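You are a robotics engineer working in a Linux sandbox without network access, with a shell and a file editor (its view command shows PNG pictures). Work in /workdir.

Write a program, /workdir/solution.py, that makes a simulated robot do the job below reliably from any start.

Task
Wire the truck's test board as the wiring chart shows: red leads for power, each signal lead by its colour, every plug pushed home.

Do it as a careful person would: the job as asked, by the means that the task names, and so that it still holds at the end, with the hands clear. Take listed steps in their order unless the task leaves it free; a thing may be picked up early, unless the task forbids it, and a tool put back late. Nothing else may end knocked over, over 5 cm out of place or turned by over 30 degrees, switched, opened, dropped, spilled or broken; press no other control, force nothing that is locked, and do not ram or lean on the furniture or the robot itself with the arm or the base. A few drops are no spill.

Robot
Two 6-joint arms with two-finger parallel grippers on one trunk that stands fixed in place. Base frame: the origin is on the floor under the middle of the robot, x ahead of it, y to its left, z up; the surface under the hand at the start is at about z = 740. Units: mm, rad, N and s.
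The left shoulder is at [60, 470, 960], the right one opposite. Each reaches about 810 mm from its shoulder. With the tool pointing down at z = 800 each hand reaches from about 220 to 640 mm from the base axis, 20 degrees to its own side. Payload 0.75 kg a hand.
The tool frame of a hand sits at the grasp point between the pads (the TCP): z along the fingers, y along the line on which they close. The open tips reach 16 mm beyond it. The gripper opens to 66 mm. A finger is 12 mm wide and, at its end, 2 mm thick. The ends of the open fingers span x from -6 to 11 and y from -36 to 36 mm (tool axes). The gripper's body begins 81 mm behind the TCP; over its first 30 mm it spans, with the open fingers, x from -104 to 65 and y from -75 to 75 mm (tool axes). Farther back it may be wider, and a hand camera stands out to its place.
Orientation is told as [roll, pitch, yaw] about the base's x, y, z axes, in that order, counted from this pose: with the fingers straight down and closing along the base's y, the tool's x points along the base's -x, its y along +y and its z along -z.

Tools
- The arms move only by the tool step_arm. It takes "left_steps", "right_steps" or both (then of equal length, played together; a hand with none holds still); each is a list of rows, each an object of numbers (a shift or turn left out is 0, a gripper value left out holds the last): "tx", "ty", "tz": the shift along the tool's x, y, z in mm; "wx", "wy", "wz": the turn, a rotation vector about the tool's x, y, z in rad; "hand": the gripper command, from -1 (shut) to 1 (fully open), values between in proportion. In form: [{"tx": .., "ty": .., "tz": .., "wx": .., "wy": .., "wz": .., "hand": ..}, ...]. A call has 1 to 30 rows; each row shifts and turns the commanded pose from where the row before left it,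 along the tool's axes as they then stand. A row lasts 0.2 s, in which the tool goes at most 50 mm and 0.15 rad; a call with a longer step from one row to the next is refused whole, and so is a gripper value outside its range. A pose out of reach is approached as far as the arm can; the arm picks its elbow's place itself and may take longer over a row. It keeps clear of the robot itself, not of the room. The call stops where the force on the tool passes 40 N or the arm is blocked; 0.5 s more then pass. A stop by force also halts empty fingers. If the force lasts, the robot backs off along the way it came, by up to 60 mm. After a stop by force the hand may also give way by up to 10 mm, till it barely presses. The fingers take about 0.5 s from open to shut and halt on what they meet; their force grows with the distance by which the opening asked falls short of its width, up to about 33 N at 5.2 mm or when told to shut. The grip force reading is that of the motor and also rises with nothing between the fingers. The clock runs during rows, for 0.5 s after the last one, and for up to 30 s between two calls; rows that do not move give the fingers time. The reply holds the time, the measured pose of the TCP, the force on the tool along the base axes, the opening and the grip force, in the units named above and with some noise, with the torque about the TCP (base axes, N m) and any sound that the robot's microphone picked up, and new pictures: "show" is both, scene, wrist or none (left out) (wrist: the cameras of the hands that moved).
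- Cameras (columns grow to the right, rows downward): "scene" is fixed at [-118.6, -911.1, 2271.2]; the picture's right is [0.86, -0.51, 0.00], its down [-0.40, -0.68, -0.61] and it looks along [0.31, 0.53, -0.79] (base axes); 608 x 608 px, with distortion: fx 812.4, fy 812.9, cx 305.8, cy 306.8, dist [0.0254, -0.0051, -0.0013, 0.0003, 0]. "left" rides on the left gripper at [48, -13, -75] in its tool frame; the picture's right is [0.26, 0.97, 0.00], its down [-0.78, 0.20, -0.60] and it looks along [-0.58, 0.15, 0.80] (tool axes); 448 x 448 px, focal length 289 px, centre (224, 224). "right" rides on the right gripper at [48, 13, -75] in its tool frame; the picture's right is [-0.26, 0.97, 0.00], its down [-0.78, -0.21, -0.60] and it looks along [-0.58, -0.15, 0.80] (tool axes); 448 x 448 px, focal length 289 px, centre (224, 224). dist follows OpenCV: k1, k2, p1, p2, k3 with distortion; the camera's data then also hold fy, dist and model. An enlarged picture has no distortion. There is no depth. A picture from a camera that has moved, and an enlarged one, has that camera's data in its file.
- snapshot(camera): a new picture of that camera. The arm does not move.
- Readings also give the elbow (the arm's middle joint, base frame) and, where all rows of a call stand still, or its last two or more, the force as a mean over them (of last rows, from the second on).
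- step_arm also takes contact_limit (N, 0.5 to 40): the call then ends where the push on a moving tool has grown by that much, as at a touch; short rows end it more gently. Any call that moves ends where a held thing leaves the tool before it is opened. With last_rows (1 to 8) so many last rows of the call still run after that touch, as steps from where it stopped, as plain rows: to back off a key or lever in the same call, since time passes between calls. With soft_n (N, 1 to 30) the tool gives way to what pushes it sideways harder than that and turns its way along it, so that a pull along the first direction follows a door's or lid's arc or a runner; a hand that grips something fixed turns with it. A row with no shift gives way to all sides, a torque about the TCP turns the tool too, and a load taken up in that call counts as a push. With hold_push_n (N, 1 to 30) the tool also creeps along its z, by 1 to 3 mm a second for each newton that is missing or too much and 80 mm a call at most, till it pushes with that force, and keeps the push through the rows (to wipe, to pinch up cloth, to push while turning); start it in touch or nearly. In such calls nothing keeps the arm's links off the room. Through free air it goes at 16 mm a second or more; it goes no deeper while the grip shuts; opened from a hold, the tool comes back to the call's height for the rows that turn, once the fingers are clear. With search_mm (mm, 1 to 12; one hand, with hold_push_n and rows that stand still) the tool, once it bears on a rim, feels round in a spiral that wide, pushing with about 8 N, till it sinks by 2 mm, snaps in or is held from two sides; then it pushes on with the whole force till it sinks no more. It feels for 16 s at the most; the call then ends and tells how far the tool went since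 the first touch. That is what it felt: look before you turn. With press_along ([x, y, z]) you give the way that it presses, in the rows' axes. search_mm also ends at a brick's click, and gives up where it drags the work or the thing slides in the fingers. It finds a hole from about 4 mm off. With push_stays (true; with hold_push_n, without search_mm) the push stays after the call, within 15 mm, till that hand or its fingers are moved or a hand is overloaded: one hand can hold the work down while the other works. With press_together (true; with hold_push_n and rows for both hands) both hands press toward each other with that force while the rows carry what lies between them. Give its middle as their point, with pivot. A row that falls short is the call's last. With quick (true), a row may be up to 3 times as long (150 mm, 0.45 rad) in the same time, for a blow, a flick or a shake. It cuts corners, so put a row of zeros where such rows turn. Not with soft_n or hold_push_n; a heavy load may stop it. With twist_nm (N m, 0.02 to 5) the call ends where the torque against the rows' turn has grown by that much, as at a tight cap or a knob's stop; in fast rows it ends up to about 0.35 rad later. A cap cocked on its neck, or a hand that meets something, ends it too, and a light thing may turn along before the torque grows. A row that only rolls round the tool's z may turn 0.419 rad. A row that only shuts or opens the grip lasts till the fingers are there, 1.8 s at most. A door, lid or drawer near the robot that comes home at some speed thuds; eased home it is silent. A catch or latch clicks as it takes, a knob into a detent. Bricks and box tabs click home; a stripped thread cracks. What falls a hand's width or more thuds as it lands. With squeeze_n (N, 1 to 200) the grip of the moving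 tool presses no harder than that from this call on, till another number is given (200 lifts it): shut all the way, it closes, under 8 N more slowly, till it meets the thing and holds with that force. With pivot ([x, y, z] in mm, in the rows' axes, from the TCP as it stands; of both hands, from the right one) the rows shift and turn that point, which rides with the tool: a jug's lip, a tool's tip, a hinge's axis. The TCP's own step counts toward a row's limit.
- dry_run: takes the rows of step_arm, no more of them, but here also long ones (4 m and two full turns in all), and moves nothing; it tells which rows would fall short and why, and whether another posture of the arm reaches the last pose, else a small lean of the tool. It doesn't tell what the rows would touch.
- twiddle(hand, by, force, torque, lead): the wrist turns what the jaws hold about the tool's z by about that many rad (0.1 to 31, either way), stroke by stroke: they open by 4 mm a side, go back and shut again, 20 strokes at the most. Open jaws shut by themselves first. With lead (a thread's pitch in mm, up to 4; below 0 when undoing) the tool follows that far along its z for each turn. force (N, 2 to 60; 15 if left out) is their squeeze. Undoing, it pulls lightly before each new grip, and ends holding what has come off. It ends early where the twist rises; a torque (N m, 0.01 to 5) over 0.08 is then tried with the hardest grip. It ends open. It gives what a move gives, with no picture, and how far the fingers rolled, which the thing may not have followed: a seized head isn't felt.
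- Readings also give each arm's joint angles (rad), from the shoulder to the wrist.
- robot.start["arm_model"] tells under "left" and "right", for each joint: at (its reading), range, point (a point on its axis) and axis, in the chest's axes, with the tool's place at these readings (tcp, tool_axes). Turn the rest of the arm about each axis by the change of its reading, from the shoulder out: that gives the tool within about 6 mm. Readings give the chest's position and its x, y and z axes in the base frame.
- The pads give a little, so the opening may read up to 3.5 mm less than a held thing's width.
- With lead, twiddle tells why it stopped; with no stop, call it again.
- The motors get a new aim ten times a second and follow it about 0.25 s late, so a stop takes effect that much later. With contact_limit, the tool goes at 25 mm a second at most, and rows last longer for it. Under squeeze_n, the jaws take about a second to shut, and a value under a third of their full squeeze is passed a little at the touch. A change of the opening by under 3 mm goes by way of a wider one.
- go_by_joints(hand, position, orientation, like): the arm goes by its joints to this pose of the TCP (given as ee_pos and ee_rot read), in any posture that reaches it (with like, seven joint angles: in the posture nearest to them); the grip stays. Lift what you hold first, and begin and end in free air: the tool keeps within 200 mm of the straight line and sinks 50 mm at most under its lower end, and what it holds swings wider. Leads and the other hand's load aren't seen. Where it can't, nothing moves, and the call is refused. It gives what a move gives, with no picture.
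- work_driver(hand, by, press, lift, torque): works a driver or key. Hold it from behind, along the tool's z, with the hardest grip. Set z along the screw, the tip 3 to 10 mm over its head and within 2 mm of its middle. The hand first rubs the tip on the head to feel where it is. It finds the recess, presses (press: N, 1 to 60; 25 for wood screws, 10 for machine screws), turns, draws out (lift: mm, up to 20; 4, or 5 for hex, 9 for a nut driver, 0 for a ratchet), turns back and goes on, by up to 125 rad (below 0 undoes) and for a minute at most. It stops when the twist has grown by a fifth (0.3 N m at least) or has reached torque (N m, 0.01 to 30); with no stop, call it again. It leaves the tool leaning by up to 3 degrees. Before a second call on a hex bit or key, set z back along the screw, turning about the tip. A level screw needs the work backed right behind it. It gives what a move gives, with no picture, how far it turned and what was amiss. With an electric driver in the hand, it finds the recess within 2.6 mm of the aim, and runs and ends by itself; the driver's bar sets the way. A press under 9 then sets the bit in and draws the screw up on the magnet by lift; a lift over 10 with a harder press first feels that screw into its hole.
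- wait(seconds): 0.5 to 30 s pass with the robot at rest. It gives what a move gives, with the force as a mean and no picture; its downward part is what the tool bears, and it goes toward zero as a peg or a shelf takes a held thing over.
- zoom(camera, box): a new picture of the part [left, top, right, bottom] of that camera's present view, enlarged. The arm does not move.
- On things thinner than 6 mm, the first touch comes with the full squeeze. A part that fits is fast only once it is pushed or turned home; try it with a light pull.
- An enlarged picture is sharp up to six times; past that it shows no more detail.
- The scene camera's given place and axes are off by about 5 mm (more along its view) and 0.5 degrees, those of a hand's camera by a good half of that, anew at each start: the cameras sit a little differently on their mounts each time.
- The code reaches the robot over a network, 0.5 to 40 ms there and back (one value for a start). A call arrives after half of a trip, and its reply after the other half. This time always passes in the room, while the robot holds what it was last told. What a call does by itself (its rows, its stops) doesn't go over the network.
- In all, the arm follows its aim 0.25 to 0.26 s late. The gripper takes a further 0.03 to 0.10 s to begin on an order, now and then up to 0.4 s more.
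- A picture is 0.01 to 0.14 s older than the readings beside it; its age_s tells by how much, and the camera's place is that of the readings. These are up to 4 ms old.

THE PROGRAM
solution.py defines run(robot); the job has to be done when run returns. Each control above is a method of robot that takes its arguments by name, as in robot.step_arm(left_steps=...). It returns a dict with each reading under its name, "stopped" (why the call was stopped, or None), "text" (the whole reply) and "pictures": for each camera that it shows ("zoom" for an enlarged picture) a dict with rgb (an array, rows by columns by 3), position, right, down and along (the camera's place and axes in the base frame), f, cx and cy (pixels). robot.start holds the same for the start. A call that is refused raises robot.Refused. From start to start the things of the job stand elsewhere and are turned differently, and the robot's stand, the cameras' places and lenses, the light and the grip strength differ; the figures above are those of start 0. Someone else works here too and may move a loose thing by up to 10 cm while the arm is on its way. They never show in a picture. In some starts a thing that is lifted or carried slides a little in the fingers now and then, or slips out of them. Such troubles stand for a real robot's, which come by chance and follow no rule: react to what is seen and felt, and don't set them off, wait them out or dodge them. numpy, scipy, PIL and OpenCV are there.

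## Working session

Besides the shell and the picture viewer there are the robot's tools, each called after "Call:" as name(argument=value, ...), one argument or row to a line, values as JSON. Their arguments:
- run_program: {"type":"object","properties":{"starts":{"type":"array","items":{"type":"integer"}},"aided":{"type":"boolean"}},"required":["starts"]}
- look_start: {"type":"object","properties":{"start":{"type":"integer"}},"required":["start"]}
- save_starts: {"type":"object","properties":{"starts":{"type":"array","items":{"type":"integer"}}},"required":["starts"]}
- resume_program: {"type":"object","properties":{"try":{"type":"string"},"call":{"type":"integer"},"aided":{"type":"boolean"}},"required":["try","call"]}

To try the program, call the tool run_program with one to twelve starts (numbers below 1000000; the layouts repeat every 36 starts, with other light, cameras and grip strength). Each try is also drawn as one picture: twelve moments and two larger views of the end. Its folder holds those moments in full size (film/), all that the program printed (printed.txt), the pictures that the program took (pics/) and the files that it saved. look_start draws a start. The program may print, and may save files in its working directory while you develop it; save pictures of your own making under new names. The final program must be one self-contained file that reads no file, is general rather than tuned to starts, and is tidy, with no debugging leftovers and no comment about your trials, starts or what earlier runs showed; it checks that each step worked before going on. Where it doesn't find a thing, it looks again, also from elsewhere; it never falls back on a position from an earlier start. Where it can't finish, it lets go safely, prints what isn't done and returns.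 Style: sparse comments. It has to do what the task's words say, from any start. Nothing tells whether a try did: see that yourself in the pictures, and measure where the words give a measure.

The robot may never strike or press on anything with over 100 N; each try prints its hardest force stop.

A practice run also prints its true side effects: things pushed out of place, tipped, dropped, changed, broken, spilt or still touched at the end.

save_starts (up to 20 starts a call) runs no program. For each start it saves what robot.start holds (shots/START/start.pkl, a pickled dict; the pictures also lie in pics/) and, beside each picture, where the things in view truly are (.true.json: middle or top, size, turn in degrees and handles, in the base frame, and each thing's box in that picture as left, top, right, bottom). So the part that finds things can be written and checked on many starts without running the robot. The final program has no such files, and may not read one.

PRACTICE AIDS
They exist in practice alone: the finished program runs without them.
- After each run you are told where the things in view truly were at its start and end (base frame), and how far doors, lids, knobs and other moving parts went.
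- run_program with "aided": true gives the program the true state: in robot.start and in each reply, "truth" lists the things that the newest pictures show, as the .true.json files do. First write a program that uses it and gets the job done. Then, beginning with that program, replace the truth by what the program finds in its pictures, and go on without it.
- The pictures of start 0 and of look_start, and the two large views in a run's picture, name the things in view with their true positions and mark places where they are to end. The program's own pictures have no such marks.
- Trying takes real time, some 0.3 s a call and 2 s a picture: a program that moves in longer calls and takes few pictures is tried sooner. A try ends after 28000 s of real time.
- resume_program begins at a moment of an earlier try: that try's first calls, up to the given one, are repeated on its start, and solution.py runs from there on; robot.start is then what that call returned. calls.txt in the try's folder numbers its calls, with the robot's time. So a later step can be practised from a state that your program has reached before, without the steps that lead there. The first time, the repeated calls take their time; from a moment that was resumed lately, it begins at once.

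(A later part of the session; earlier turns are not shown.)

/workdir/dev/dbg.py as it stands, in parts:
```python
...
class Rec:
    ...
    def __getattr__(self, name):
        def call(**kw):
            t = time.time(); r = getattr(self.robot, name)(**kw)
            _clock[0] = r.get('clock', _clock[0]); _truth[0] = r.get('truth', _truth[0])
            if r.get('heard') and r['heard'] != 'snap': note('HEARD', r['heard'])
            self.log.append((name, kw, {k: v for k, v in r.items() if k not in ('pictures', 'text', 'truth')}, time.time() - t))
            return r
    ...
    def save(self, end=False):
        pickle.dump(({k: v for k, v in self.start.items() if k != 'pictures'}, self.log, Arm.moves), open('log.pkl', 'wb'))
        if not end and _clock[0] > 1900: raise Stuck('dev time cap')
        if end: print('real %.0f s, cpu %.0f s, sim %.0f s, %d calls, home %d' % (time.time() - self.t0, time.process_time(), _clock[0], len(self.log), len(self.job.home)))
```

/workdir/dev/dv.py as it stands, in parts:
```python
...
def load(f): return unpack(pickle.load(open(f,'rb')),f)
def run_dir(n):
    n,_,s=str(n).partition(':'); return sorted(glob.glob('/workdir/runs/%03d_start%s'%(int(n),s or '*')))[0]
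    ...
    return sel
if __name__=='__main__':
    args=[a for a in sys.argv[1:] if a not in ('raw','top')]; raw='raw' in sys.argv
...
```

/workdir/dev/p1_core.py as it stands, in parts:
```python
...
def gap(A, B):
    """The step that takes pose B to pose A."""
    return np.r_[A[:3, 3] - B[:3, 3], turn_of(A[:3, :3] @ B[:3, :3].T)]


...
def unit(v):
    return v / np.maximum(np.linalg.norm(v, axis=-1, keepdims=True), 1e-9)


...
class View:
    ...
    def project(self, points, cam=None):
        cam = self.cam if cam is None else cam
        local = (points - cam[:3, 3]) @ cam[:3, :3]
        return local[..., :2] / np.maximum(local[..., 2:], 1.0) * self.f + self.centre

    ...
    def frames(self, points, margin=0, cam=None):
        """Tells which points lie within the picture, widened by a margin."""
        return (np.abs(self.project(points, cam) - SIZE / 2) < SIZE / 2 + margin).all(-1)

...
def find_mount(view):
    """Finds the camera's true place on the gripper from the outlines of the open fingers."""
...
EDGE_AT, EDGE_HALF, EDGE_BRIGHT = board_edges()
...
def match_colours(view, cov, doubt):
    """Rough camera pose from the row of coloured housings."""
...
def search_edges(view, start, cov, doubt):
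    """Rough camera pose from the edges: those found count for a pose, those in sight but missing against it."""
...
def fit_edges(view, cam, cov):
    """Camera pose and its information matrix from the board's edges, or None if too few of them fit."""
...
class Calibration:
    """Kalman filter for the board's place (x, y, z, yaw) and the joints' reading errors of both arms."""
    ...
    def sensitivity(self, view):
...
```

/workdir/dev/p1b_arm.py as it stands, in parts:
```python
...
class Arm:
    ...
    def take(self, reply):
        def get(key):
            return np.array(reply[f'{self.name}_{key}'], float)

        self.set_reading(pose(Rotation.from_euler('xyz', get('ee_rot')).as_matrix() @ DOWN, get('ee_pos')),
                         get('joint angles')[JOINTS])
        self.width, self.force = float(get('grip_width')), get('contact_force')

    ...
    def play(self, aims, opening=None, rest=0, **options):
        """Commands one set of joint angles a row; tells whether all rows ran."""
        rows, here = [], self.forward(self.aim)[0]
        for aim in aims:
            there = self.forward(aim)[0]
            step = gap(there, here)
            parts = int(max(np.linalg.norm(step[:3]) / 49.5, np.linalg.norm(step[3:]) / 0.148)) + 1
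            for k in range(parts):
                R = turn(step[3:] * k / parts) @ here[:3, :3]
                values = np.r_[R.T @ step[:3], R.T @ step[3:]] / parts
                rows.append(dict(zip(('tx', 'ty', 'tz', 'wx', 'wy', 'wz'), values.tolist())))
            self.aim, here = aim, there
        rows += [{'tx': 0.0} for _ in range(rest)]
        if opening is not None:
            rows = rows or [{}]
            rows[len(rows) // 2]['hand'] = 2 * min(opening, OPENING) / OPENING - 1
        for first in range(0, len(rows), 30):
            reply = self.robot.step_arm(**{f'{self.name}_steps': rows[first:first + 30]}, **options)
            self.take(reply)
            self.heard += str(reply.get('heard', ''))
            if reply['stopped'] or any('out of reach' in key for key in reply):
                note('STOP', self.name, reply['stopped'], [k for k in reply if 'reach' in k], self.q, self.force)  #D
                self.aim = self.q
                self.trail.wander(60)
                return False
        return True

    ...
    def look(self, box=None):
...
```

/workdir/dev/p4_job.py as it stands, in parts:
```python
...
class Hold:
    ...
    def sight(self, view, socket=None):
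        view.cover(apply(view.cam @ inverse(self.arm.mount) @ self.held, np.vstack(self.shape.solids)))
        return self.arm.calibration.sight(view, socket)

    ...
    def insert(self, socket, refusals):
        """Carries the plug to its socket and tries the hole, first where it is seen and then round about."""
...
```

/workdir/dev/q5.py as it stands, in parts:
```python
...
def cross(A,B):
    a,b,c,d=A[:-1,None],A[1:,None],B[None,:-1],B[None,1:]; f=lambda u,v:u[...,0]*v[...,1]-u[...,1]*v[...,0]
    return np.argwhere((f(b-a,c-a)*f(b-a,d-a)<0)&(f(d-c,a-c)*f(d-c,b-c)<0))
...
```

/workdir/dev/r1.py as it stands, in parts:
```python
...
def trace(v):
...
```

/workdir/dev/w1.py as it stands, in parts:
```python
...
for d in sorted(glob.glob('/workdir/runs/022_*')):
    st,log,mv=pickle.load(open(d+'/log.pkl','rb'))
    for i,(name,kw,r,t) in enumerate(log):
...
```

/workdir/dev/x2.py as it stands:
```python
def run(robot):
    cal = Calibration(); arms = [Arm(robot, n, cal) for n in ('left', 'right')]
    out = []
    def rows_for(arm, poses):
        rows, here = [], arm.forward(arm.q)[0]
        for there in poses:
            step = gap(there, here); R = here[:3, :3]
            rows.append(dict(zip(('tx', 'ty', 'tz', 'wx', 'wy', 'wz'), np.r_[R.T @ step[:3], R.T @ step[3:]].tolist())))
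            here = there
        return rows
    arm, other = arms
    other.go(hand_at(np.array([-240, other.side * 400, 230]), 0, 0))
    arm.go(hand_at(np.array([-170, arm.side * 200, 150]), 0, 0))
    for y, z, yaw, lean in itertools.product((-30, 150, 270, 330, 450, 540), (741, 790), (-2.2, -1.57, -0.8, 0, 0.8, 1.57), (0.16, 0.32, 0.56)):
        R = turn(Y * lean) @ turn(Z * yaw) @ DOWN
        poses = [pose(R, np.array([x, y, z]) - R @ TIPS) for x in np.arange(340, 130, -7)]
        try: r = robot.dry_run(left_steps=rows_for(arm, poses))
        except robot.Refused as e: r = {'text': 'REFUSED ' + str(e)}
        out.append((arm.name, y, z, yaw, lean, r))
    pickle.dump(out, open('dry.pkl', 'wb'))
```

Call:
run_program(
  starts=[12,13,14,15,16,17,18,19,20,21,22,23],
)

```text
start 12: the program ran to its end; ended at 30 s after 19 calls; force stops 0; side effects: none; picture: runs/026_start12/film.png
truly, at the start (base frame, mm): red power lead middle [292.0, 409.0, 743.0]; power plug middle [358.0, 477.0, 744.0], turned -57.0 degrees; power plug middle [381.0, 442.0, 744.0], turned -57.0 degrees; red power lead middle [442.0, 352.0, 743.0]; power plug middle [533.0, 381.0, 744.0], turned -85.0 degrees; power plug middle [536.0, 339.0, 744.0], turned -85.0 degrees; red power lead middle [473.0, 123.0, 743.0]; power plug middle [539.0, 186.0, 744.0], turned -51.0 degrees; power plug middle [566.0, 154.0, 744.0], turned -51.0 degrees; red power lead middle [415.0, 240.0, 743.0]; power plug middle [500.0, 282.0, 744.0], turned -76.0 degrees; power plug middle [510.0, 242.0, 744.0], turned -76.0 degrees; red power lead middle [447.0, 33.0, 744.0]; power plug middle [511.0, 104.0, 744.0], turned -55.0 degrees; power plug middle [535.0, 69.0, 744.0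], turned -55.0 degrees; black signal lead middle [463.0, -149.0, 742.0]
truly, at the end (base frame, mm): red power lead middle [292.0, 409.0, 743.0]; power plug middle [358.0, 477.0, 744.0], turned -57.0 degrees; power plug middle [381.0, 442.0, 744.0], turned -57.0 degrees; red power lead middle [442.0, 352.0, 743.0]; power plug middle [533.0, 381.0, 744.0], turned -85.0 degrees; power plug middle [536.0, 339.0, 744.0], turned -85.0 degrees; red power lead middle [473.0, 123.0, 743.0]; power plug middle [539.0, 186.0, 744.0], turned -51.0 degrees; power plug middle [566.0, 154.0, 744.0], turned -51.0 degrees; red power lead middle [415.0, 240.0, 743.0]; power plug middle [500.0, 282.0, 744.0], turned -76.0 degrees; power plug middle [510.0, 242.0, 744.0], turned -76.0 degrees; red power lead middle [447.0, 33.0, 744.0]; power plug middle [511.0, 104.0, 744.0], turned -55.0 degrees; power plug middle [535.0, 69.0, 744.0], turned -55.0 degrees; black signal lead middle [463.0, -149.0, 742.0]
The board was not found.
Not done: the red lead between sockets 1 and 4, counted from the left.
Not done: the red lead between sockets 2 and 6, counted from the left.
Not done: the red lead between sockets 3 and 5, counted from the left.
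Not done: the red lead between sockets 7 and 9, counted from the left.
Not done: the red lead between sockets 8 and 10, counted from the left.
Not done: the black lead between sockets 11 and 14, counted from the left.
Not done: the purple lead between sockets 12 and 13, counted from the left.
Not done: the blue lead between sockets 15 and 18, counted from the left.
Not done: the green lead between sockets 16 and 19, counted from the left.
Not done: the orange lead between sockets 17 and 20, counted from the left.
real 63 s, cpu 12 s, sim 30 s, 19 calls, home 0

start 13: the program ran to its end; ended at 1920 s after 1285 calls; force stops 1, the hardest at 40 N; side effects: none; picture: runs/026_start13/film.png
truly, at the start (base frame, mm): red power lead middle [405.0, 267.0, 743.0]; power plug middle [489.0, 312.0, 744.0], turned -75.0 degrees; power plug middle [500.0, 271.0, 744.0], turned -75.0 degrees; red power lead middle [472.0, 150.0, 743.0]; power plug middle [539.0, 123.0, 744.0], turned -91.0 degrees; power plug middle [539.0, 81.0, 744.0], turned -91.0 degrees; red power lead middle [370.0, 87.0, 743.0]; power plug middle [454.0, 131.0, 744.0], turned -75.0 degrees; power plug middle [465.0, 91.0, 744.0], turned -75.0 degrees; red power lead middle [399.0, 11.0, 743.0]; power plug middle [490.0, 38.0, 744.0], turned -86.0 degrees; power plug middle [493.0, -4.0, 744.0], turned -86.0 degrees; red power lead middle [365.0, -86.0, 743.0]; power plug middle [452.0, -49.0, 744.0], turned -80.0 degrees; power plug middle [460.0, -90.0, 744.0], turned -80.0 degrees; black signal lead middle [366.0, -335.0, 743.0]
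truly, at the end (base frame, mm): red power lead middle [486.0, 226.0, 760.0]; power plug middle [574.0, 289.0, 772.0], turned -90.0 degrees; power plug middle [574.0, 163.0, 772.0], turned -90.0 degrees; red power lead middle [362.0, 3.0, 743.0]; power plug middle [437.0, 68.0, 744.0], turned -35.0 degrees; power plug middle [438.0, -16.0, 746.0], turned -28.0 degrees; red power lead middle [492.0, 164.0, 758.0]; power plug middle [574.0, 247.0, 772.0], turned -90.0 degrees; power plug middle [574.0, 79.0, 772.0], turned -90.0 degrees; red power lead middle [484.0, 163.0, 758.0]; power plug middle [574.0, 205.0, 772.0], turned -90.0 degrees; power plug middle [574.0, 121.0, 772.0], turned -90.0 degrees; red power lead middle [484.0, -52.0, 757.0]; power plug middle [574.0, -6.0, 772.0], turned -87.0 degrees; power plug middle [574.0, -89.0, 772.0], turned -90.0 degrees; black signal lead middle [486.0, -195.0, 759.0]
dev time cap
Not done: the red lead between sockets 7 and 9, counted from the left.
real 1745 s, cpu 165 s, sim 1920 s, 1285 calls, home 18

start 14: the program ran to its end; ended at 1589 s after 1060 calls; force stops 2, the hardest at 40 N; side effects: none; picture: runs/026_start14/film.png
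truly, at the start (base frame, mm): red power lead middle [249.0, 310.0, 743.0]; power plug middle [342.0, 331.0, 744.0], turned -90.0 degrees; power plug middle [342.0, 289.0, 744.0], turned -90.0 degrees; red power lead middle [356.0, 309.0, 745.0]; power plug middle [447.0, 328.0, 744.0], turned -90.0 degrees; power plug middle [448.0, 286.0, 744.0], turned -90.0 degrees; red power lead middle [326.0, 231.0, 743.0]; power plug middle [421.0, 237.0, 744.0], turned -100.0 degrees; power plug middle [414.0, 195.0, 744.0], turned -100.0 degrees; red power lead middle [319.0, 139.0, 744.0]; power plug middle [414.0, 141.0, 745.0], turned -102.0 degrees; power plug middle [406.0, 104.0, 745.0], turned -99.0 degrees; red power lead middle [391.0, 145.0, 743.0]; power plug middle [477.0, 184.0, 744.0], turned -81.0 degrees; power plug middle [487.0, 143.0, 744.0], turned -77.0 degrees; black signal lead middle [289.0, -259.0, 742.0]
truly, at the end (base frame, mm): red power lead middle [437.0, 326.0, 758.0]; power plug middle [524.0, 389.0, 772.0], turned -90.0 degrees; power plug middle [524.0, 263.0, 772.0], turned -90.0 degrees; red power lead middle [441.0, 265.0, 762.0]; power plug middle [524.0, 347.0, 772.0], turned -90.0 degrees; power plug middle [524.0, 179.0, 772.0], turned -90.0 degrees; red power lead middle [434.0, 263.0, 758.0]; power plug middle [524.0, 305.0, 772.0], turned -90.0 degrees; power plug middle [524.0, 221.0, 772.0], turned -90.0 degrees; red power lead middle [434.0, 54.0, 759.0]; power plug middle [524.0, 95.0, 773.0], turned -90.0 degrees; power plug middle [525.0, 11.0, 772.0], turned -90.0 degrees; red power lead middle [434.0, 95.0, 760.0]; power plug middle [524.0, 137.0, 772.0], turned -90.0 degrees; power plug middle [524.0, 53.0, 772.0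], turned -90.0 degrees; black signal plug middle [527.0, -31.0, 772.0], turned -90.0 degrees
real 1561 s, cpu 151 s, sim 1589 s, 1060 calls, home 20

start 15: the program ran to its end; ended at 1211 s after 822 calls; force stops 1, the hardest at 45 N; side effects: none; picture: runs/026_start15/film.png
truly, at the start (base frame, mm): red power lead middle [409.0, 411.0, 743.0]; power plug middle [483.0, 351.0, 744.0], turned -116.0 degrees; red power lead middle [416.0, 223.0, 743.0]; power plug middle [499.0, 270.0, 744.0], turned -73.0 degrees; power plug middle [511.0, 230.0, 744.0], turned -73.0 degrees; red power lead middle [326.0, 175.0, 743.0]; power plug middle [410.0, 219.0, 745.0], turned -76.0 degrees; power plug middle [422.0, 178.0, 744.0], turned -76.0 degrees; red power lead middle [412.0, 136.0, 743.0]; power plug middle [510.0, 131.0, 744.0], turned -119.0 degrees; power plug middle [490.0, 94.0, 744.0], turned -119.0 degrees; red power lead middle [337.0, 47.0, 743.0]; power plug middle [430.0, 67.0, 744.0], turned -91.0 degrees; power plug middle [429.0, 25.0, 744.0], turned -91.0 degrees; black signal lead middle [401.0, -240.0, 742.0]; black signal plug middle [489.0, -195.0, 745.0], turned -76.0 degrees
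truly, at the end (base frame, mm): red power lead middle [436.0, 326.0, 760.0]; power plug middle [524.0, 389.0, 772.0], turned -90.0 degrees; power plug middle [524.0, 263.0, 772.0], turned -90.0 degrees; red power lead middle [434.0, 265.0, 757.0]; power plug middle [524.0, 305.0, 772.0], turned -90.0 degrees; power plug middle [524.0, 221.0, 772.0], turned -90.0 degrees; red power lead middle [441.0, 264.0, 762.0]; power plug middle [524.0, 347.0, 772.0], turned -90.0 degrees; power plug middle [524.0, 179.0, 772.0], turned -90.0 degrees; red power lead middle [436.0, 82.0, 759.0]; power plug middle [524.0, 137.0, 772.0], turned -90.0 degrees; power plug middle [525.0, 53.0, 772.0], turned -90.0 degrees; red power lead middle [434.0, 53.0, 758.0]; power plug middle [524.0, 95.0, 772.0], turned -90.0 degrees; power plug middle [525.0, 11.0, 772.0], turned -90.0 degrees; black signal lead middle [439.0, -101.0, 758.0]
real 1216 s, cpu 149 s, sim 1211 s, 822 calls, home 20

start 16: the program ran to its end; ended at 1314 s after 899 calls; force stops 1, the hardest at 40 N; side effects: none; picture: runs/026_start16/film.png
truly, at the start (base frame, mm): red power lead middle [441.0, 329.0, 743.0]; power plug middle [508.0, 299.0, 744.0], turned -95.0 degrees; power plug middle [505.0, 257.0, 744.0], turned -95.0 degrees; red power lead middle [343.0, 248.0, 743.0]; power plug middle [410.0, 316.0, 744.0], turned -57.0 degrees; power plug middle [432.0, 281.0, 744.0], turned -57.0 degrees; red power lead middle [399.0, 186.0, 743.0]; power plug middle [490.0, 199.0, 744.0], turned -89.0 degrees; power plug middle [491.0, 157.0, 744.0], turned -89.0 degrees; red power lead middle [339.0, 130.0, 743.0]; power plug middle [432.0, 152.0, 744.0], turned -90.0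 degrees; power plug middle [432.0, 110.0, 744.0], turned -90.0 degrees; red power lead middle [331.0, -3.0, 743.0]; power plug middle [414.0, 43.0, 744.0], turned -74.0 degrees; power plug middle [426.0, 3.0, 744.0], turned -74.0 degrees; black signal lead middle [324.0, -233.0, 743.0]
truly, at the end (base frame, mm): red power lead middle [443.0, 292.0, 760.0]; power plug middle [524.0, 305.0, 773.0], turned -90.0 degrees; power plug middle [524.0, 221.0, 772.0], turned -90.0 degrees; red power lead middle [437.0, 326.0, 758.0]; power plug middle [524.0, 389.0, 772.0], turned -90.0 degrees; power plug middle [524.0, 263.0, 772.0], turned -90.0 degrees; red power lead middle [434.0, 102.0, 759.0]; power plug middle [524.0, 137.0, 772.0], turned -90.0 degrees; power plug middle [524.0, 53.0, 772.0], turned -90.0 degrees; red power lead middle [441.0, 263.0, 763.0]; power plug middle [524.0, 347.0, 772.0], turned -90.0 degrees; power plug middle [524.0, 179.0, 772.0], turned -90.0 degrees; red power lead middle [434.0, 53.0, 758.0]; power plug middle [525.0, 95.0, 772.0], turned -90.0 degrees; power plug middle [525.0, 11.0, 772.0], turned -90.0 degrees; black signal lead middle [437.0, -103.0, 760.0]
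real 1266 s, cpu 136 s, sim 1314 s, 899 calls, home 20

start 17: the program ran to its end; ended at 1204 s after 820 calls; force stops 0; side effects: none; picture: runs/026_start17/film.png
truly, at the start (base frame, mm): red power lead middle [298.0, 399.0, 743.0]; power plug middle [393.0, 398.0, 744.0], turned -104.0 degrees; power plug middle [383.0, 357.0, 744.0], turned -104.0 degrees; red power lead middle [283.0, 332.0, 743.0]; power plug middle [372.0, 298.0, 744.0], turned -124.0 degrees; power plug middle [348.0, 263.0, 745.0], turned -125.0 degrees; red power lead middle [352.0, 257.0, 743.0]; power plug middle [444.0, 281.0, 744.0], turned -89.0 degrees; power plug middle [445.0, 239.0, 744.0], turned -89.0 degrees; red power lead middle [394.0, 169.0, 743.0]; power plug middle [483.0, 203.0, 744.0], turned -82.0 degrees; power plug middle [489.0, 162.0, 744.0], turned -82.0 degrees; red power lead middle [313.0, -25.0, 743.0]; power plug middle [408.0, -13.0, 744.0], turned -95.0 degrees; power plug middle [404.0, -54.0, 744.0], turned -96.0 degrees; black signal lead middle [258.0, -99.0, 742.0]
truly, at the end (base frame, mm): red power lead middle [437.0, 326.0, 759.0]; power plug middle [525.0, 389.0, 772.0], turned -90.0 degrees; power plug middle [525.0, 263.0, 772.0], turned -90.0 degrees; red power lead middle [441.0, 263.0, 762.0]; power plug middle [525.0, 347.0, 772.0], turned -90.0 degrees; power plug middle [524.0, 179.0, 772.0], turned -90.0 degrees; red power lead middle [434.0, 263.0, 757.0]; power plug middle [524.0, 305.0, 772.0], turned -90.0 degrees; power plug middle [525.0, 221.0, 772.0], turned -90.0 degrees; black signal plug middle [527.0, -157.0, 772.0], turned -90.0 degrees; blue signal lead middle [438.0, -262.0,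 755.0]; blue signal plug middle [527.0, -199.0, 772.0], turned -90.0 degrees; blue signal plug middle [527.0, -325.0, 772.0], turned -90.0 degrees; green signal lead middle [459.0, -314.0, 761.0]; green signal plug middle [527.0, -241.0, 772.0], turned -90.0 degrees; green signal plug middle [527.0, -367.0, 772.0], turned -90.0 degrees
real 1202 s, cpu 113 s, sim 1204 s, 820 calls, home 20

start 18: the program ran to its end; ended at 1616 s after 1044 calls; force stops 0; side effects: none; picture: runs/026_start18/film.png
truly, at the start (base frame, mm): red power lead middle [306.0, 342.0, 745.0]; power plug middle [400.0, 359.0, 745.0], turned -93.0 degrees; power plug middle [398.0, 317.0, 745.0], turned -92.0 degrees; red power lead middle [369.0, 334.0, 743.0]; power plug middle [440.0, 270.0, 744.0], turned -119.0 degrees; red power lead middle [263.0, 184.0, 743.0]; power plug middle [358.0, 172.0, 744.0], turned -110.0 degrees; power plug middle [343.0, 133.0, 744.0], turned -110.0 degrees; red power lead middle [254.0, 82.0, 743.0]; power plug middle [349.0, 91.0, 744.0], turned -98.0 degrees; power plug middle [343.0, 49.0, 744.0], turned -98.0 degrees; red power lead middle [353.0, -22.0, 745.0]; power plug middle [446.0, -44.0, 745.0], turned -117.0 degrees; power plug middle [427.0, -82.0, 744.0], turned -116.0 degrees; black signal lead middle [347.0, -335.0, 743.0]; black signal plug middle [425.0, -281.0, 745.0], turned -63.0 degrees
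truly, at the end (base frame, mm): red power lead middle [386.0, 276.0, 760.0]; power plug middle [475.0, 339.0, 772.0], turned -90.0 degrees; power plug middle [475.0, 213.0, 772.0], turned -90.0 degrees; red power lead middle [384.0, 45.0, 758.0]; power plug middle [474.0, 87.0, 772.0], turned -90.0 degrees; power plug middle [475.0, 3.0, 772.0], turned -90.0 degrees; red power lead middle [392.0, 213.0, 758.0]; power plug middle [475.0, 297.0, 772.0], turned -90.0 degrees; power plug middle [475.0, 129.0, 772.0], turned -90.0 degrees; red power lead middle [384.0, 213.0, 758.0]; power plug middle [475.0, 255.0, 772.0], turned -90.0 degrees; power plug middle [475.0, 171.0, 772.0], turned -90.0 degrees; red power lead middle [384.0, 3.0, 759.0]; power plug middle [475.0, 45.0, 772.0], turned -90.0 degrees; power plug middle [474.0, -39.0, 772.0], turned -90.0 degrees; black signal plug middle [477.0, -81.0, 772.0], turned -90.0 degrees
real 1715 s, cpu 191 s, sim 1616 s, 1044 calls, home 20

start 19: the program ran to its end; ended at 1164 s after 780 calls; force stops 0; side effects: none; picture: runs/026_start19/film.png
truly, at the start (base frame, mm): red power lead middle [345.0, 432.0, 743.0]; power plug middle [441.0, 429.0, 744.0], turned -105.0 degrees; power plug middle [430.0, 388.0, 744.0], turned -105.0 degrees; red power lead middle [399.0, 361.0, 743.0]; power plug middle [493.0, 347.0, 744.0], turned -111.0 degrees; power plug middle [478.0, 308.0, 744.0], turned -111.0 degrees; red power lead middle [367.0, 236.0, 743.0]; power plug middle [462.0, 239.0, 744.0], turned -101.0 degrees; power plug middle [454.0, 198.0, 744.0], turned -101.0 degrees; red power lead middle [416.0, 151.0, 743.0]; power plug middle [511.0, 146.0, 744.0], turned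 -106.0 degrees; power plug middle [500.0, 105.0, 744.0], turned -106.0 degrees; red power lead middle [388.0, -145.0, 743.0]; power plug middle [448.0, -71.0, 744.0], turned -52.0 degrees; power plug middle [474.0, -104.0, 744.0], turned -52.0 degrees; black signal lead middle [320.0, -273.0, 742.0]
truly, at the end (base frame, mm): red power lead middle [437.0, 326.0, 758.0]; power plug middle [525.0, 389.0, 772.0], turned -90.0 degrees; power plug middle [525.0, 263.0, 772.0], turned -90.0 degrees; red power lead middle [434.0, 54.0, 758.0]; power plug middle [524.0, 95.0, 772.0], turned -90.0 degrees; power plug middle [524.0, 11.0, 772.0], turned -90.0 degrees; red power lead middle [442.0, 263.0, 757.0]; power plug middle [525.0, 347.0, 772.0], turned -90.0 degrees; power plug middle [524.0, 179.0, 772.0], turned -90.0 degrees; red power lead middle [434.0, 96.0, 757.0]; power plug middle [524.0, 53.0, 772.0], turned -90.0 degrees; red power lead middle [434.0, 268.0, 758.0]; power plug middle [525.0, 305.0, 772.0], turned -90.0 degrees; power plug middle [524.0, 221.0, 771.0], turned -90.0 degrees; black signal lead middle [436.0, -92.0, 757.0]; purple signal lead middle [438.0, -89.0, 763.0]
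real 1172 s, cpu 128 s, sim 1164 s, 780 calls, home 20

start 20: the program ran to its end; ended at 31 s after 19 calls; force stops 0; side effects: none; picture: runs/026_start20/film.png
truly, at the start (base frame, mm): red power lead middle [450.0, 321.0, 743.0]; power plug middle [538.0, 315.0, 744.0], turned -93.0 degrees; power plug middle [536.0, 273.0, 744.0], turned -93.0 degrees; red power lead middle [329.0, 282.0, 743.0]; power plug middle [422.0, 298.0, 744.0], turned -93.0 degrees; power plug middle [420.0, 256.0, 744.0], turned -93.0 degrees; red power lead middle [396.0, 239.0, 743.0]; power plug middle [482.0, 269.0, 744.0], turned -77.0 degrees; power plug middle [492.0, 228.0, 744.0], turned -77.0 degrees; red power lead middle [463.0, 190.0, 743.0]; power plug middle [561.0, 198.0, 744.0], turned -111.0 degrees; power plug middle [545.0, 159.0, 744.0], turned -111.0 degrees; red power lead middle [402.0, 10.0, 743.0]; power plug middle [497.0, 18.0, 744.0], turned -99.0 degrees; power plug middle [490.0, -24.0, 745.0], turned -99.0 degrees; black signal lead middle [471.0, -140.0, 742.0]
truly, at the end (base frame, mm): red power lead middle [450.0, 321.0, 743.0]; power plug middle [538.0, 315.0, 744.0], turned -93.0 degrees; power plug middle [536.0, 273.0, 744.0], turned -93.0 degrees; red power lead middle [329.0, 282.0, 743.0]; power plug middle [422.0, 298.0, 744.0], turned -93.0 degrees; power plug middle [420.0, 256.0, 744.0], turned -93.0 degrees; red power lead middle [396.0, 239.0, 743.0]; power plug middle [482.0, 269.0, 744.0], turned -77.0 degrees; power plug middle [492.0, 228.0, 744.0], turned -77.0 degrees; red power lead middle [463.0, 190.0, 743.0]; power plug middle [561.0, 198.0, 744.0], turned -111.0 degrees; power plug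 middle [545.0, 159.0, 744.0], turned -111.0 degrees; red power lead middle [402.0, 10.0, 743.0]; power plug middle [497.0, 18.0, 744.0], turned -99.0 degrees; power plug middle [490.0, -24.0, 745.0], turned -99.0 degrees; black signal lead middle [471.0, -140.0, 742.0]
The board was not found.
Not done: the red lead between sockets 1 and 4, counted from the left.
Not done: the red lead between sockets 2 and 6, counted from the left.
Not done: the red lead between sockets 3 and 5, counted from the left.
Not done: the red lead between sockets 7 and 9, counted from the left.
Not done: the red lead between sockets 8 and 10, counted from the left.
Not done: the black lead between sockets 11 and 14, counted from the left.
Not done: the purple lead between sockets 12 and 13, counted from the left.
Not done: the blue lead between sockets 15 and 18, counted from the left.
Not done: the green lead between sockets 16 and 19, counted from the left.
Not done: the orange lead between sockets 17 and 20, counted from the left.
real 64 s, cpu 12 s, sim 31 s, 19 calls, home 0

start 21: the program ran to its end; ended at 1892 s after 1248 calls; force stops 3, the hardest at 41 N; side effects: none; picture: runs/026_start21/film.png
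truly, at the start (base frame, mm): red power lead middle [282.0, 382.0, 743.0]; power plug middle [373.0, 410.0, 744.0], turned -85.0 degrees; power plug middle [376.0, 368.0, 744.0], turned -85.0 degrees; red power lead middle [403.0, 306.0, 743.0]; power plug middle [498.0, 297.0, 744.0], turned -82.0 degrees; red power lead middle [409.0, 193.0, 743.0]; power plug middle [496.0, 233.0, 744.0], turned -78.0 degrees; power plug middle [504.0, 192.0, 744.0], turned -78.0 degrees; red power lead middle [332.0, 134.0, 743.0]; power plug middle [424.0, 157.0, 744.0], turned -84.0 degrees; power plug middle [425.0, 119.0, 744.0], turned -88.0 degrees; red power lead middle [293.0, 53.0, 743.0]; power plug middle [387.0, 39.0, 745.0], turned -112.0 degrees; power plug middle [372.0, -1.0, 744.0], turned -111.0 degrees; black signal lead middle [286.0, -197.0, 742.0]; black signal plug middle [384.0, -191.0, 745.0], turned -99.0 degrees
truly, at the end (base frame, mm): red power lead middle [434.0, 92.0, 758.0]; power plug middle [524.0, 137.0, 772.0], turned -90.0 degrees; power plug middle [524.0, 53.0, 772.0], turned -90.0 degrees; red power lead middle [437.0, 326.0, 757.0]; power plug middle [525.0, 389.0, 772.0], turned -90.0 degrees; power plug middle [524.0, 263.0, 772.0], turned -90.0 degrees; red power lead middle [441.0, 264.0, 762.0]; power plug middle [524.0, 347.0, 772.0], turned -90.0 degrees; power plug middle [524.0, 179.0, 772.0], turned -90.0 degrees; red power lead middle [434.0, 263.0, 758.0]; power plug middle [525.0, 305.0, 772.0], turned -90.0 degrees; power plug middle [525.0, 221.0, 772.0], turned -90.0 degrees; red power lead middle [434.0, 57.0, 759.0]; power plug middle [524.0, 95.0, 772.0], turned -90.0 degrees; power plug middle [524.0, 11.0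, 772.0], turned -91.0 degrees; black signal lead middle [436.0, -94.0, 757.0]
Not done: the green lead between sockets 16 and 19, counted from the left.
real 2115 s, cpu 261 s, sim 1892 s, 1248 calls, home 20

start 22: the program ran to its end; ended at 56 s after 17 calls; force stops 0; side effects: none; picture: runs/026_start22/film.png
truly, at the start (base frame, mm): red power lead middle [471.0, 340.0, 745.0]; power plug middle [547.0, 397.0, 744.0], turned -67.0 degrees; power plug middle [563.0, 358.0, 744.0], turned -67.0 degrees; red power lead middle [402.0, 435.0, 743.0]; power plug middle [489.0, 396.0, 744.0], turned -127.0 degrees; power plug middle [463.0, 362.0, 744.0], turned -127.0 degrees; red power lead middle [476.0, 237.0, 743.0]; power plug middle [559.0, 204.0, 744.0], turned -112.0 degrees; red power lead middle [339.0, 172.0, 744.0]; power plug middle [419.0, 231.0, 744.0], turned -65.0 degrees; power plug middle [427.0, 193.0, 745.0], turned -61.0 degrees; red power lead middle [347.0, 114.0, 745.0]; power plug middle [433.0, 142.0, 744.0], turned -88.0 degrees; power plug middle [445.0, 105.0, 745.0], turned -84.0 degrees; black signal lead middle [439.0, -149.0, 743.0]; black signal plug middle [535.0, -111.0, 745.0], turned -79.0 degrees
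truly, at the end (base frame, mm): red power lead middle [471.0, 340.0, 745.0]; power plug middle [547.0, 397.0, 744.0], turned -67.0 degrees; power plug middle [563.0, 358.0, 744.0], turned -67.0 degrees; red power lead middle [402.0, 435.0, 743.0]; power plug middle [489.0, 396.0, 744.0], turned -127.0 degrees; power plug middle [463.0, 362.0, 744.0], turned -127.0 degrees; red power lead middle [476.0, 237.0, 743.0]; power plug middle [559.0, 204.0, 744.0], turned -112.0 degrees; power plug middle [543.0, 165.0, 744.0], turned -112.0 degrees; red power lead middle [339.0, 172.0, 744.0]; power plug middle [419.0, 231.0, 744.0], turned -65.0 degrees; power plug middle [427.0, 193.0, 745.0], turned -61.0 degrees; red power lead middle [347.0, 114.0, 745.0]; power plug middle [433.0, 142.0, 744.0], turned -88.0 degrees; power plug middle [445.0, 105.0, 745.0], turned -84.0 degrees; black signal lead middle [439.0, -149.0, 743.0]
The board was not found.
Not done: the red lead between sockets 1 and 4, counted from the left.
Not done: the red lead between sockets 2 and 6, counted from the left.
Not done: the red lead between sockets 3 and 5, counted from the left.
Not done: the red lead between sockets 7 and 9, counted from the left.
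Not done: the red lead between sockets 8 and 10, counted from the left.
Not done: the black lead between sockets 11 and 14, counted from the left.
Not done: the purple lead between sockets 12 and 13, counted from the left.
Not done: the blue lead between sockets 15 and 18, counted from the left.
Not done: the green lead between sockets 16 and 19, counted from the left.
Not done: the orange lead between sockets 17 and 20, counted from the left.
real 121 s, cpu 38 s, sim 56 s, 17 calls, home 0

start 23: the program ran to its end; ended at 29 s after 19 calls; force stops 0; side effects: none; picture: runs/026_start23/film.png
truly, at the start (base frame, mm): red power lead middle [366.0, 397.0, 743.0]; power plug middle [451.0, 440.0, 744.0], turned -76.0 degrees; power plug middle [461.0, 400.0, 744.0], turned -76.0 degrees; red power lead middle [474.0, 281.0, 743.0]; power plug middle [547.0, 254.0, 744.0], turned -95.0 degrees; power plug middle [543.0, 212.0, 744.0], turned -95.0 degrees; red power lead middle [353.0, 217.0, 743.0]; power plug middle [427.0, 278.0, 744.0], turned -64.0 degrees; power plug middle [446.0, 240.0, 744.0], turned -64.0 degrees; red power lead middle [366.0, 145.0, 743.0]; power plug middle [448.0, 193.0, 744.0], turned -73.0 degrees; power plug middle [461.0, 153.0, 744.0], turned -73.0 degrees; red power lead middle [474.0, 82.0, 743.0]; power plug middle [546.0, 144.0, 744.0], turned -62.0 degrees; power plug middle [565.0, 107.0, 744.0], turned -62.0 degrees; black signal lead middle [273.0, -130.0, 742.0]
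truly, at the end (base frame, mm): red power lead middle [366.0, 397.0, 743.0]; power plug middle [451.0, 440.0, 744.0], turned -76.0 degrees; power plug middle [461.0, 400.0, 744.0], turned -76.0 degrees; red power lead middle [474.0, 281.0, 743.0]; power plug middle [547.0, 254.0, 744.0], turned -95.0 degrees; power plug middle [543.0, 212.0, 744.0], turned -95.0 degrees; red power lead middle [353.0, 217.0, 743.0]; power plug middle [427.0, 278.0, 744.0], turned -64.0 degrees; power plug middle [446.0, 240.0, 744.0], turned -64.0 degrees; red power lead middle [366.0, 145.0, 743.0]; power plug middle [448.0, 193.0, 744.0], turned -73.0 degrees; power plug middle [461.0, 153.0, 744.0], turned -73.0 degrees; red power lead middle [474.0, 82.0, 743.0]; power plug middle [546.0, 144.0, 744.0], turned -62.0 degrees; power plug middle [565.0, 107.0, 744.0], turned -62.0 degrees; black signal lead middle [273.0, -130.0, 742.0]
The board was not found.
Not done: the red lead between sockets 1 and 4, counted from the left.
Not done: the red lead between sockets 2 and 6, counted from the left.
Not done: the red lead between sockets 3 and 5, counted from the left.
Not done: the red lead between sockets 7 and 9, counted from the left.
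Not done: the red lead between sockets 8 and 10, counted from the left.
Not done: the black lead between sockets 11 and 14, counted from the left.
Not done: the purple lead between sockets 12 and 13, counted from the left.
Not done: the blue lead between sockets 15 and 18, counted from the left.
Not done: the green lead between sockets 16 and 19, counted from the left.
Not done: the orange lead between sockets 17 and 20, counted from the left.
real 58 s, cpu 11 s, sim 29 s, 19 calls, home 0
```

```bash
cd /workdir/dev; for s in 12 20 22 23; do python3 n.py 26:$s full | cut -c1-110; done; ls /workdir/runs/026_start12/pics | head -30
```

```text
== 026_start12
2 v0 sight 288.0 0.0 75.8 101/119,38/47 chi 3.1
2 v0 sight 577.0 0.0 4.1 190/192,42/44 chi 2.3
8 v0 sight failed 288.0 69/160,17/38
13 v0 sight 288.0 0.0 3.9 161/176,38/43 chi 2.4
13 v0 sight 577.0 0.0 0.6 157/159,50/52 chi 1.5
16 v0 sight failed 288.0 89/156,19/42
20 v0 sight 288.0 0.0 3.4 105/124,41/48 chi 0.8
20 v0 sight 577.0 0.0 0.6 175/175,38/38 chi 0.7
23 v0 sight failed 288.0 54/109,18/37
== 026_start20
2 v0 sight 288.0 0.0 75.8 108/129,39/48 chi 2.3
2 v0 sight 577.0 0.0 3.4 189/189,40/40 chi 1.3
7 v0 sight failed 288.0 84/201,22/45
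13 v0 sight 288.0 0.0 3.6 170/184,36/39 chi 1.1
13 v0 sight 577.0 0.0 0.6 152/153,46/47 chi 0.9
15 v0 sight failed 288.0 119/158,23/60
20 v0 sight 288.0 0.0 3.3 108/121,38/44 chi 1.2
20 v0 sight 577.0 0.0 0.6 168/168,34/34 chi 0.7
23 v0 sight failed 288.0 45/105,20/36
== 026_start22
2 v0 sight failed 288.0 70/122,24/48
11 v0 sight failed 288.0 55/114,18/44
20 v0 sight failed 288.0 105/172,19/40
28 v0 sight failed 288.0 41/90,17/32
36 v0 sight failed 288.0 32/127,22/50
44 v0 sight 288.0 0.06 84.5 56/86,26/42 chi 2.5
44 v0 sight failed 577.0 145/207,19/42
== 026_start23
2 v0 sight 288.0 0.0 75.8 106/129,36/48 chi 2.1
2 v0 sight 577.0 0.0 3.5 182/182,40/40 chi 3.3
7 v0 sight failed 288.0 101/208,21/46
12 v0 sight 288.0 0.0 3.5 182/202,44/51 chi 1.3
12 v0 sight 577.0 0.0 0.5 157/159,50/52 chi 0.9
15 v0 sight failed 288.0 108/206,16/44
19 v0 sight 288.0 0.0 3.3 106/125,40/49 chi 0.8
19 v0 sight 577.0 0.0 0.6 170/170,40/40 chi 1.2
22 v0 sight failed 288.0 62/121,20/39
000_left.json
000_left.png
000_right.json
000_right.png
000_scene.json
000_scene.png
001_zoom.json
001_zoom.png
002_zoom.json
002_zoom.png
004_left.json
004_left.png
005_zoom.json
005_zoom.png
008_right.json
008_right.png
011_left.json
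011_left.png
012_zoom.json
012_zoom.png
014_right.json
014_right.png
017_left.json
017_left.png
018_zoom.json
018_zoom.png
020_right.json
020_right.png
```

```bash
cd /workdir; python3 -c "
import cv2,numpy as np
r=lambda s,n: cv2.imread('runs/026_start%d/pics/%s.png'%(s,n))[::-1,::-1]
import glob
rows=[]
for s in (12,22):
    fs=[f for f in sorted(glob.glob('runs/026_start%d/pics/*.png'%s)) if '000_' not in f and 'zoom' not in f][:4]
    rows.append(np.hstack([cv2.imread(f)[::-1,::-1] for f in fs]))
cv2.imwrite('out/m.png',np.vstack(rows))"
```

```text
(no output)
```

View /workdir/out/m.png

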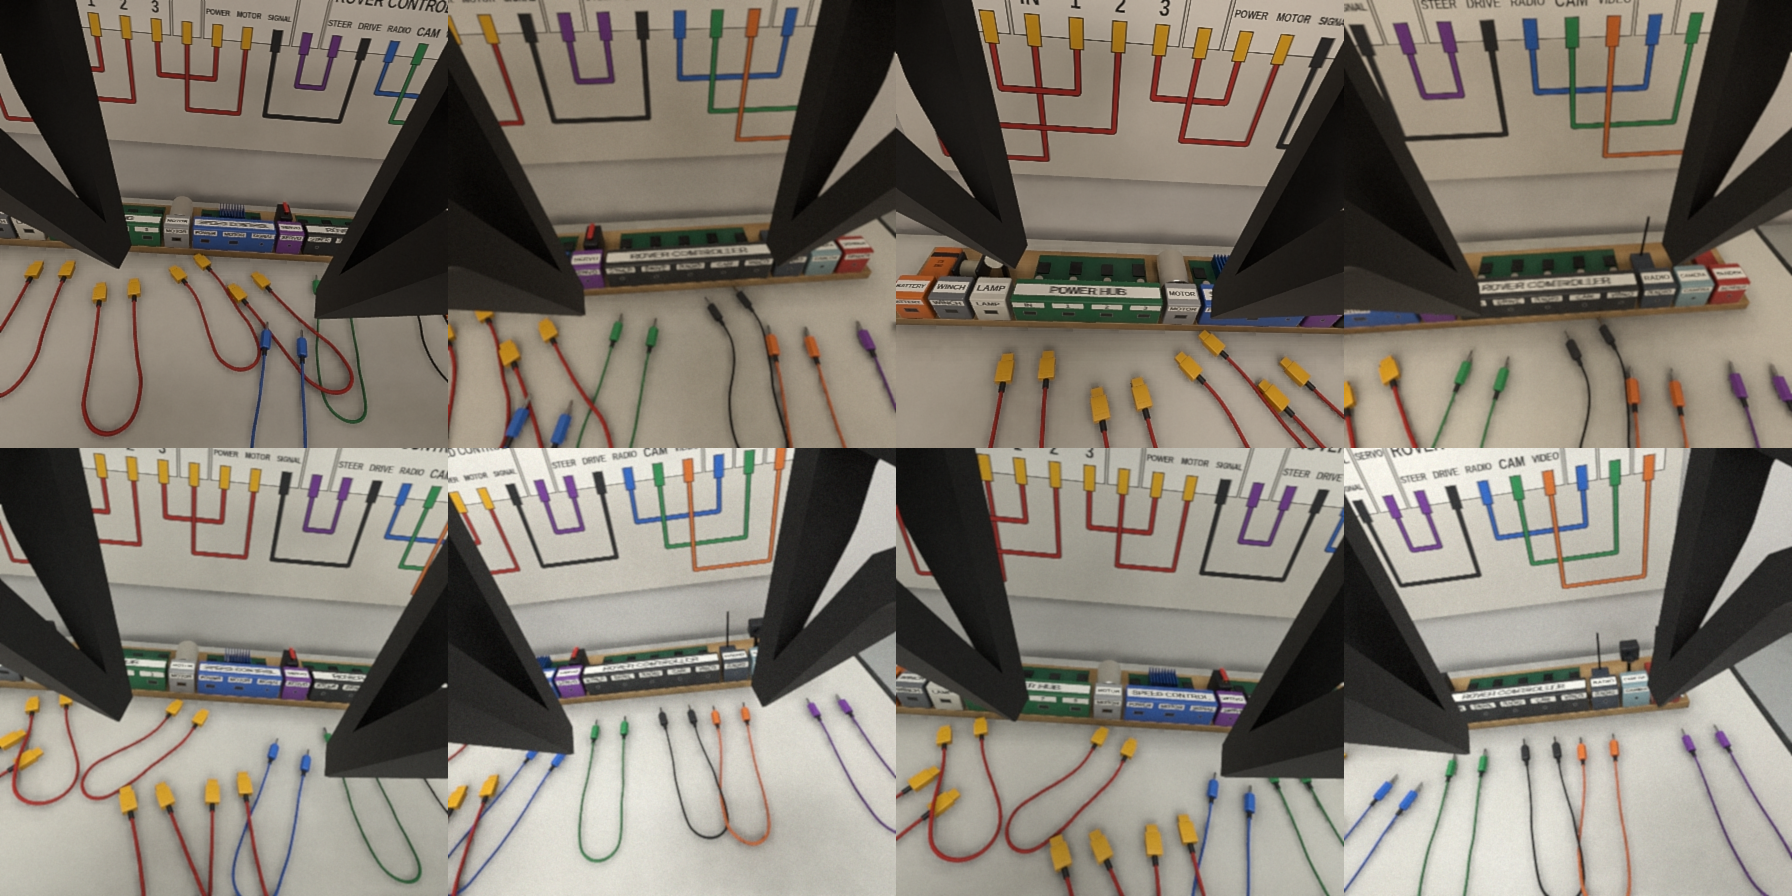

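```bash
cd /workdir/dev; cat > rp.py <<'E'
"""replays the pictures of a run's first calls"""
import sys,types,json; sys.path.insert(0,'/workdir/dev')
from dv import *
import dv
class Fake:
    def __init__(s,d):
        s.d=d; s.start,s.log,_=pickle.load(open(d+'/log.pkl','rb'))
    def pic(s,i,cam):
        f='%s/pics/%03d_%s'%(s.d,i+1,cam); j=json.load(open(f+'.json'))
        return dict(j,rgb=cv2.imread(f+'.png')[...,::-1])
    def snapshot(s,camera): return {'pictures':{camera:s.pic(s.i,camera)}}
    def zoom(s,camera,box): return {'pictures':{'zoom':s.pic(s.i,'zoom')}}
def replay(run,n=19):
    r=Fake(run_dir(run)); cal=Calibration(); arms={k:Arm(r,k,cal) for k in ('left','right')}
    for i,(name,kw,rep,_) in enumerate(r.log[:n]):
        r.i=i
        if name=='step_arm': arms['left' if 'left_steps' in kw else 'right'].take(rep)
        else:
            a=arms[kw['camera']]; v=a.look(kw.get('box')); v.file='x%s_%d....'%(run,i)
            if i<2: a.mount=find_mount(v)[0]
            else: yield cal,v
if __name__=='__main__':
    ims=[]
    for run in sys.argv[1:]:
        for k,(cal,v) in enumerate(replay(run,9)):
            H=cal.sensitivity(v); cov=H@cal.cov@H.T+np.diag(np.r_[[.1]*3,[.0007]*3]**2); prior=v.cam
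            if cal.sight(v): print(run,k,'ok',v.share); continue
            middle=np.median(EDGE_AT[v.frames(EDGE_AT)],axis=0)-v.cam[:3,3]; across=np.cross(np.eye(3),unit(middle)); moves=np.hstack([across,np.cross(middle,across)]); doubt=np.sqrt(np.trace(moves@cov@moves.T))
            c=match_colours(v,cov,doubt); nar=np.linalg.inv(np.linalg.inv(cov)+moves.T@moves/2.5**2); e,val=search_edges(v,c,nar,4.); fit_edges(v,e,cov)
            print(run,k,'doubt %.0f'%doubt,gap(c,prior)*[1,1,1,57,57,57],gap(e,prior)*[1,1,1,57,57,57],val,v.share)
            for cam in (c,e):
                v.cam=cam; K=3; im=cv2.resize(np.clip(v.rgb*1.3,0,255).astype(np.uint8),None,fx=K,fy=K,interpolation=cv2.INTER_CUBIC)
                for a,b in zip(v.project(EDGE_AT-EDGE_HALF),v.project(EDGE_AT+EDGE_HALF)):
                    if abs(a).max()<2000: cv2.line(im,tuple(((a*K+1)*16).astype(int)),tuple(((b*K+1)*16).astype(int)),(255,0,255),1,cv2.LINE_AA,4)
                y=int(np.median(v.project(EDGE_AT[v.frames(EDGE_AT)])[:,1])*K); ims.append(im[y-110:y+110][::-1,::-1])
    save('m',np.vstack(ims[:8]))
E
cat /workdir/runs/026_start12/pics/004_left.json | head -c 600; python3 rp.py 26:12 26:22 26:23
```

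```text
{"position": [265.0, 155.9, 1054.6], "right": [0.0025, 0.9987, -0.0514], "down": [0.6362, 0.0381, 0.7706], "along": [0.7715, -0.0346, -0.6352], "f": 288.6, "cx": 224.0, "cy": 224.0, "age_s": 0.025}26:12 0 ok 101/119,38/47
26:12 1 ok 190/192,42/44Traceback (most recent call last):
  File "/workdir/dev/rp.py", line 25, in <module>
    for k,(cal,v) in enumerate(replay(run,9)):
                     ~~~~~~~~~^^^^^^^^^^^^^^^
  File "/workdir/dev/rp.py", line 19, in replay
    a=arms[kw['camera']]; v=a.look(kw.get('box')); v.file='x%s_%d....'%(run,i)
                            ~~~~~~^^^^^^^^^^^^^^^
  File "/workdir/dev/p1b_arm.py", line 210, in look
    picture = self.robot.snapshot(camera=self.name)['pictures'][self.name]
              ~~~~~~~~~~~~~~~~~~~^^^^^^^^^^^^^^^^^^
  File "/workdir/dev/rp.py", line 11, in snapshot
    def snapshot(s,camera): return {'pictures':{camera:s.pic(s.i,camera)}}
                                                       ~~~~~^^^^^^^^^^^^
  File "/workdir/dev/rp.py", line 9, in pic
    f='%s/pics/%03d_%s'%(s.d,i+1,cam); j=json.load(open(f+'.json'))
                                                   ~~~~^^^^^^^^^^^
FileNotFoundError: [Errno 2] No such file or directory: '/workdir/runs/026_start12/pics/007_right.json'
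```

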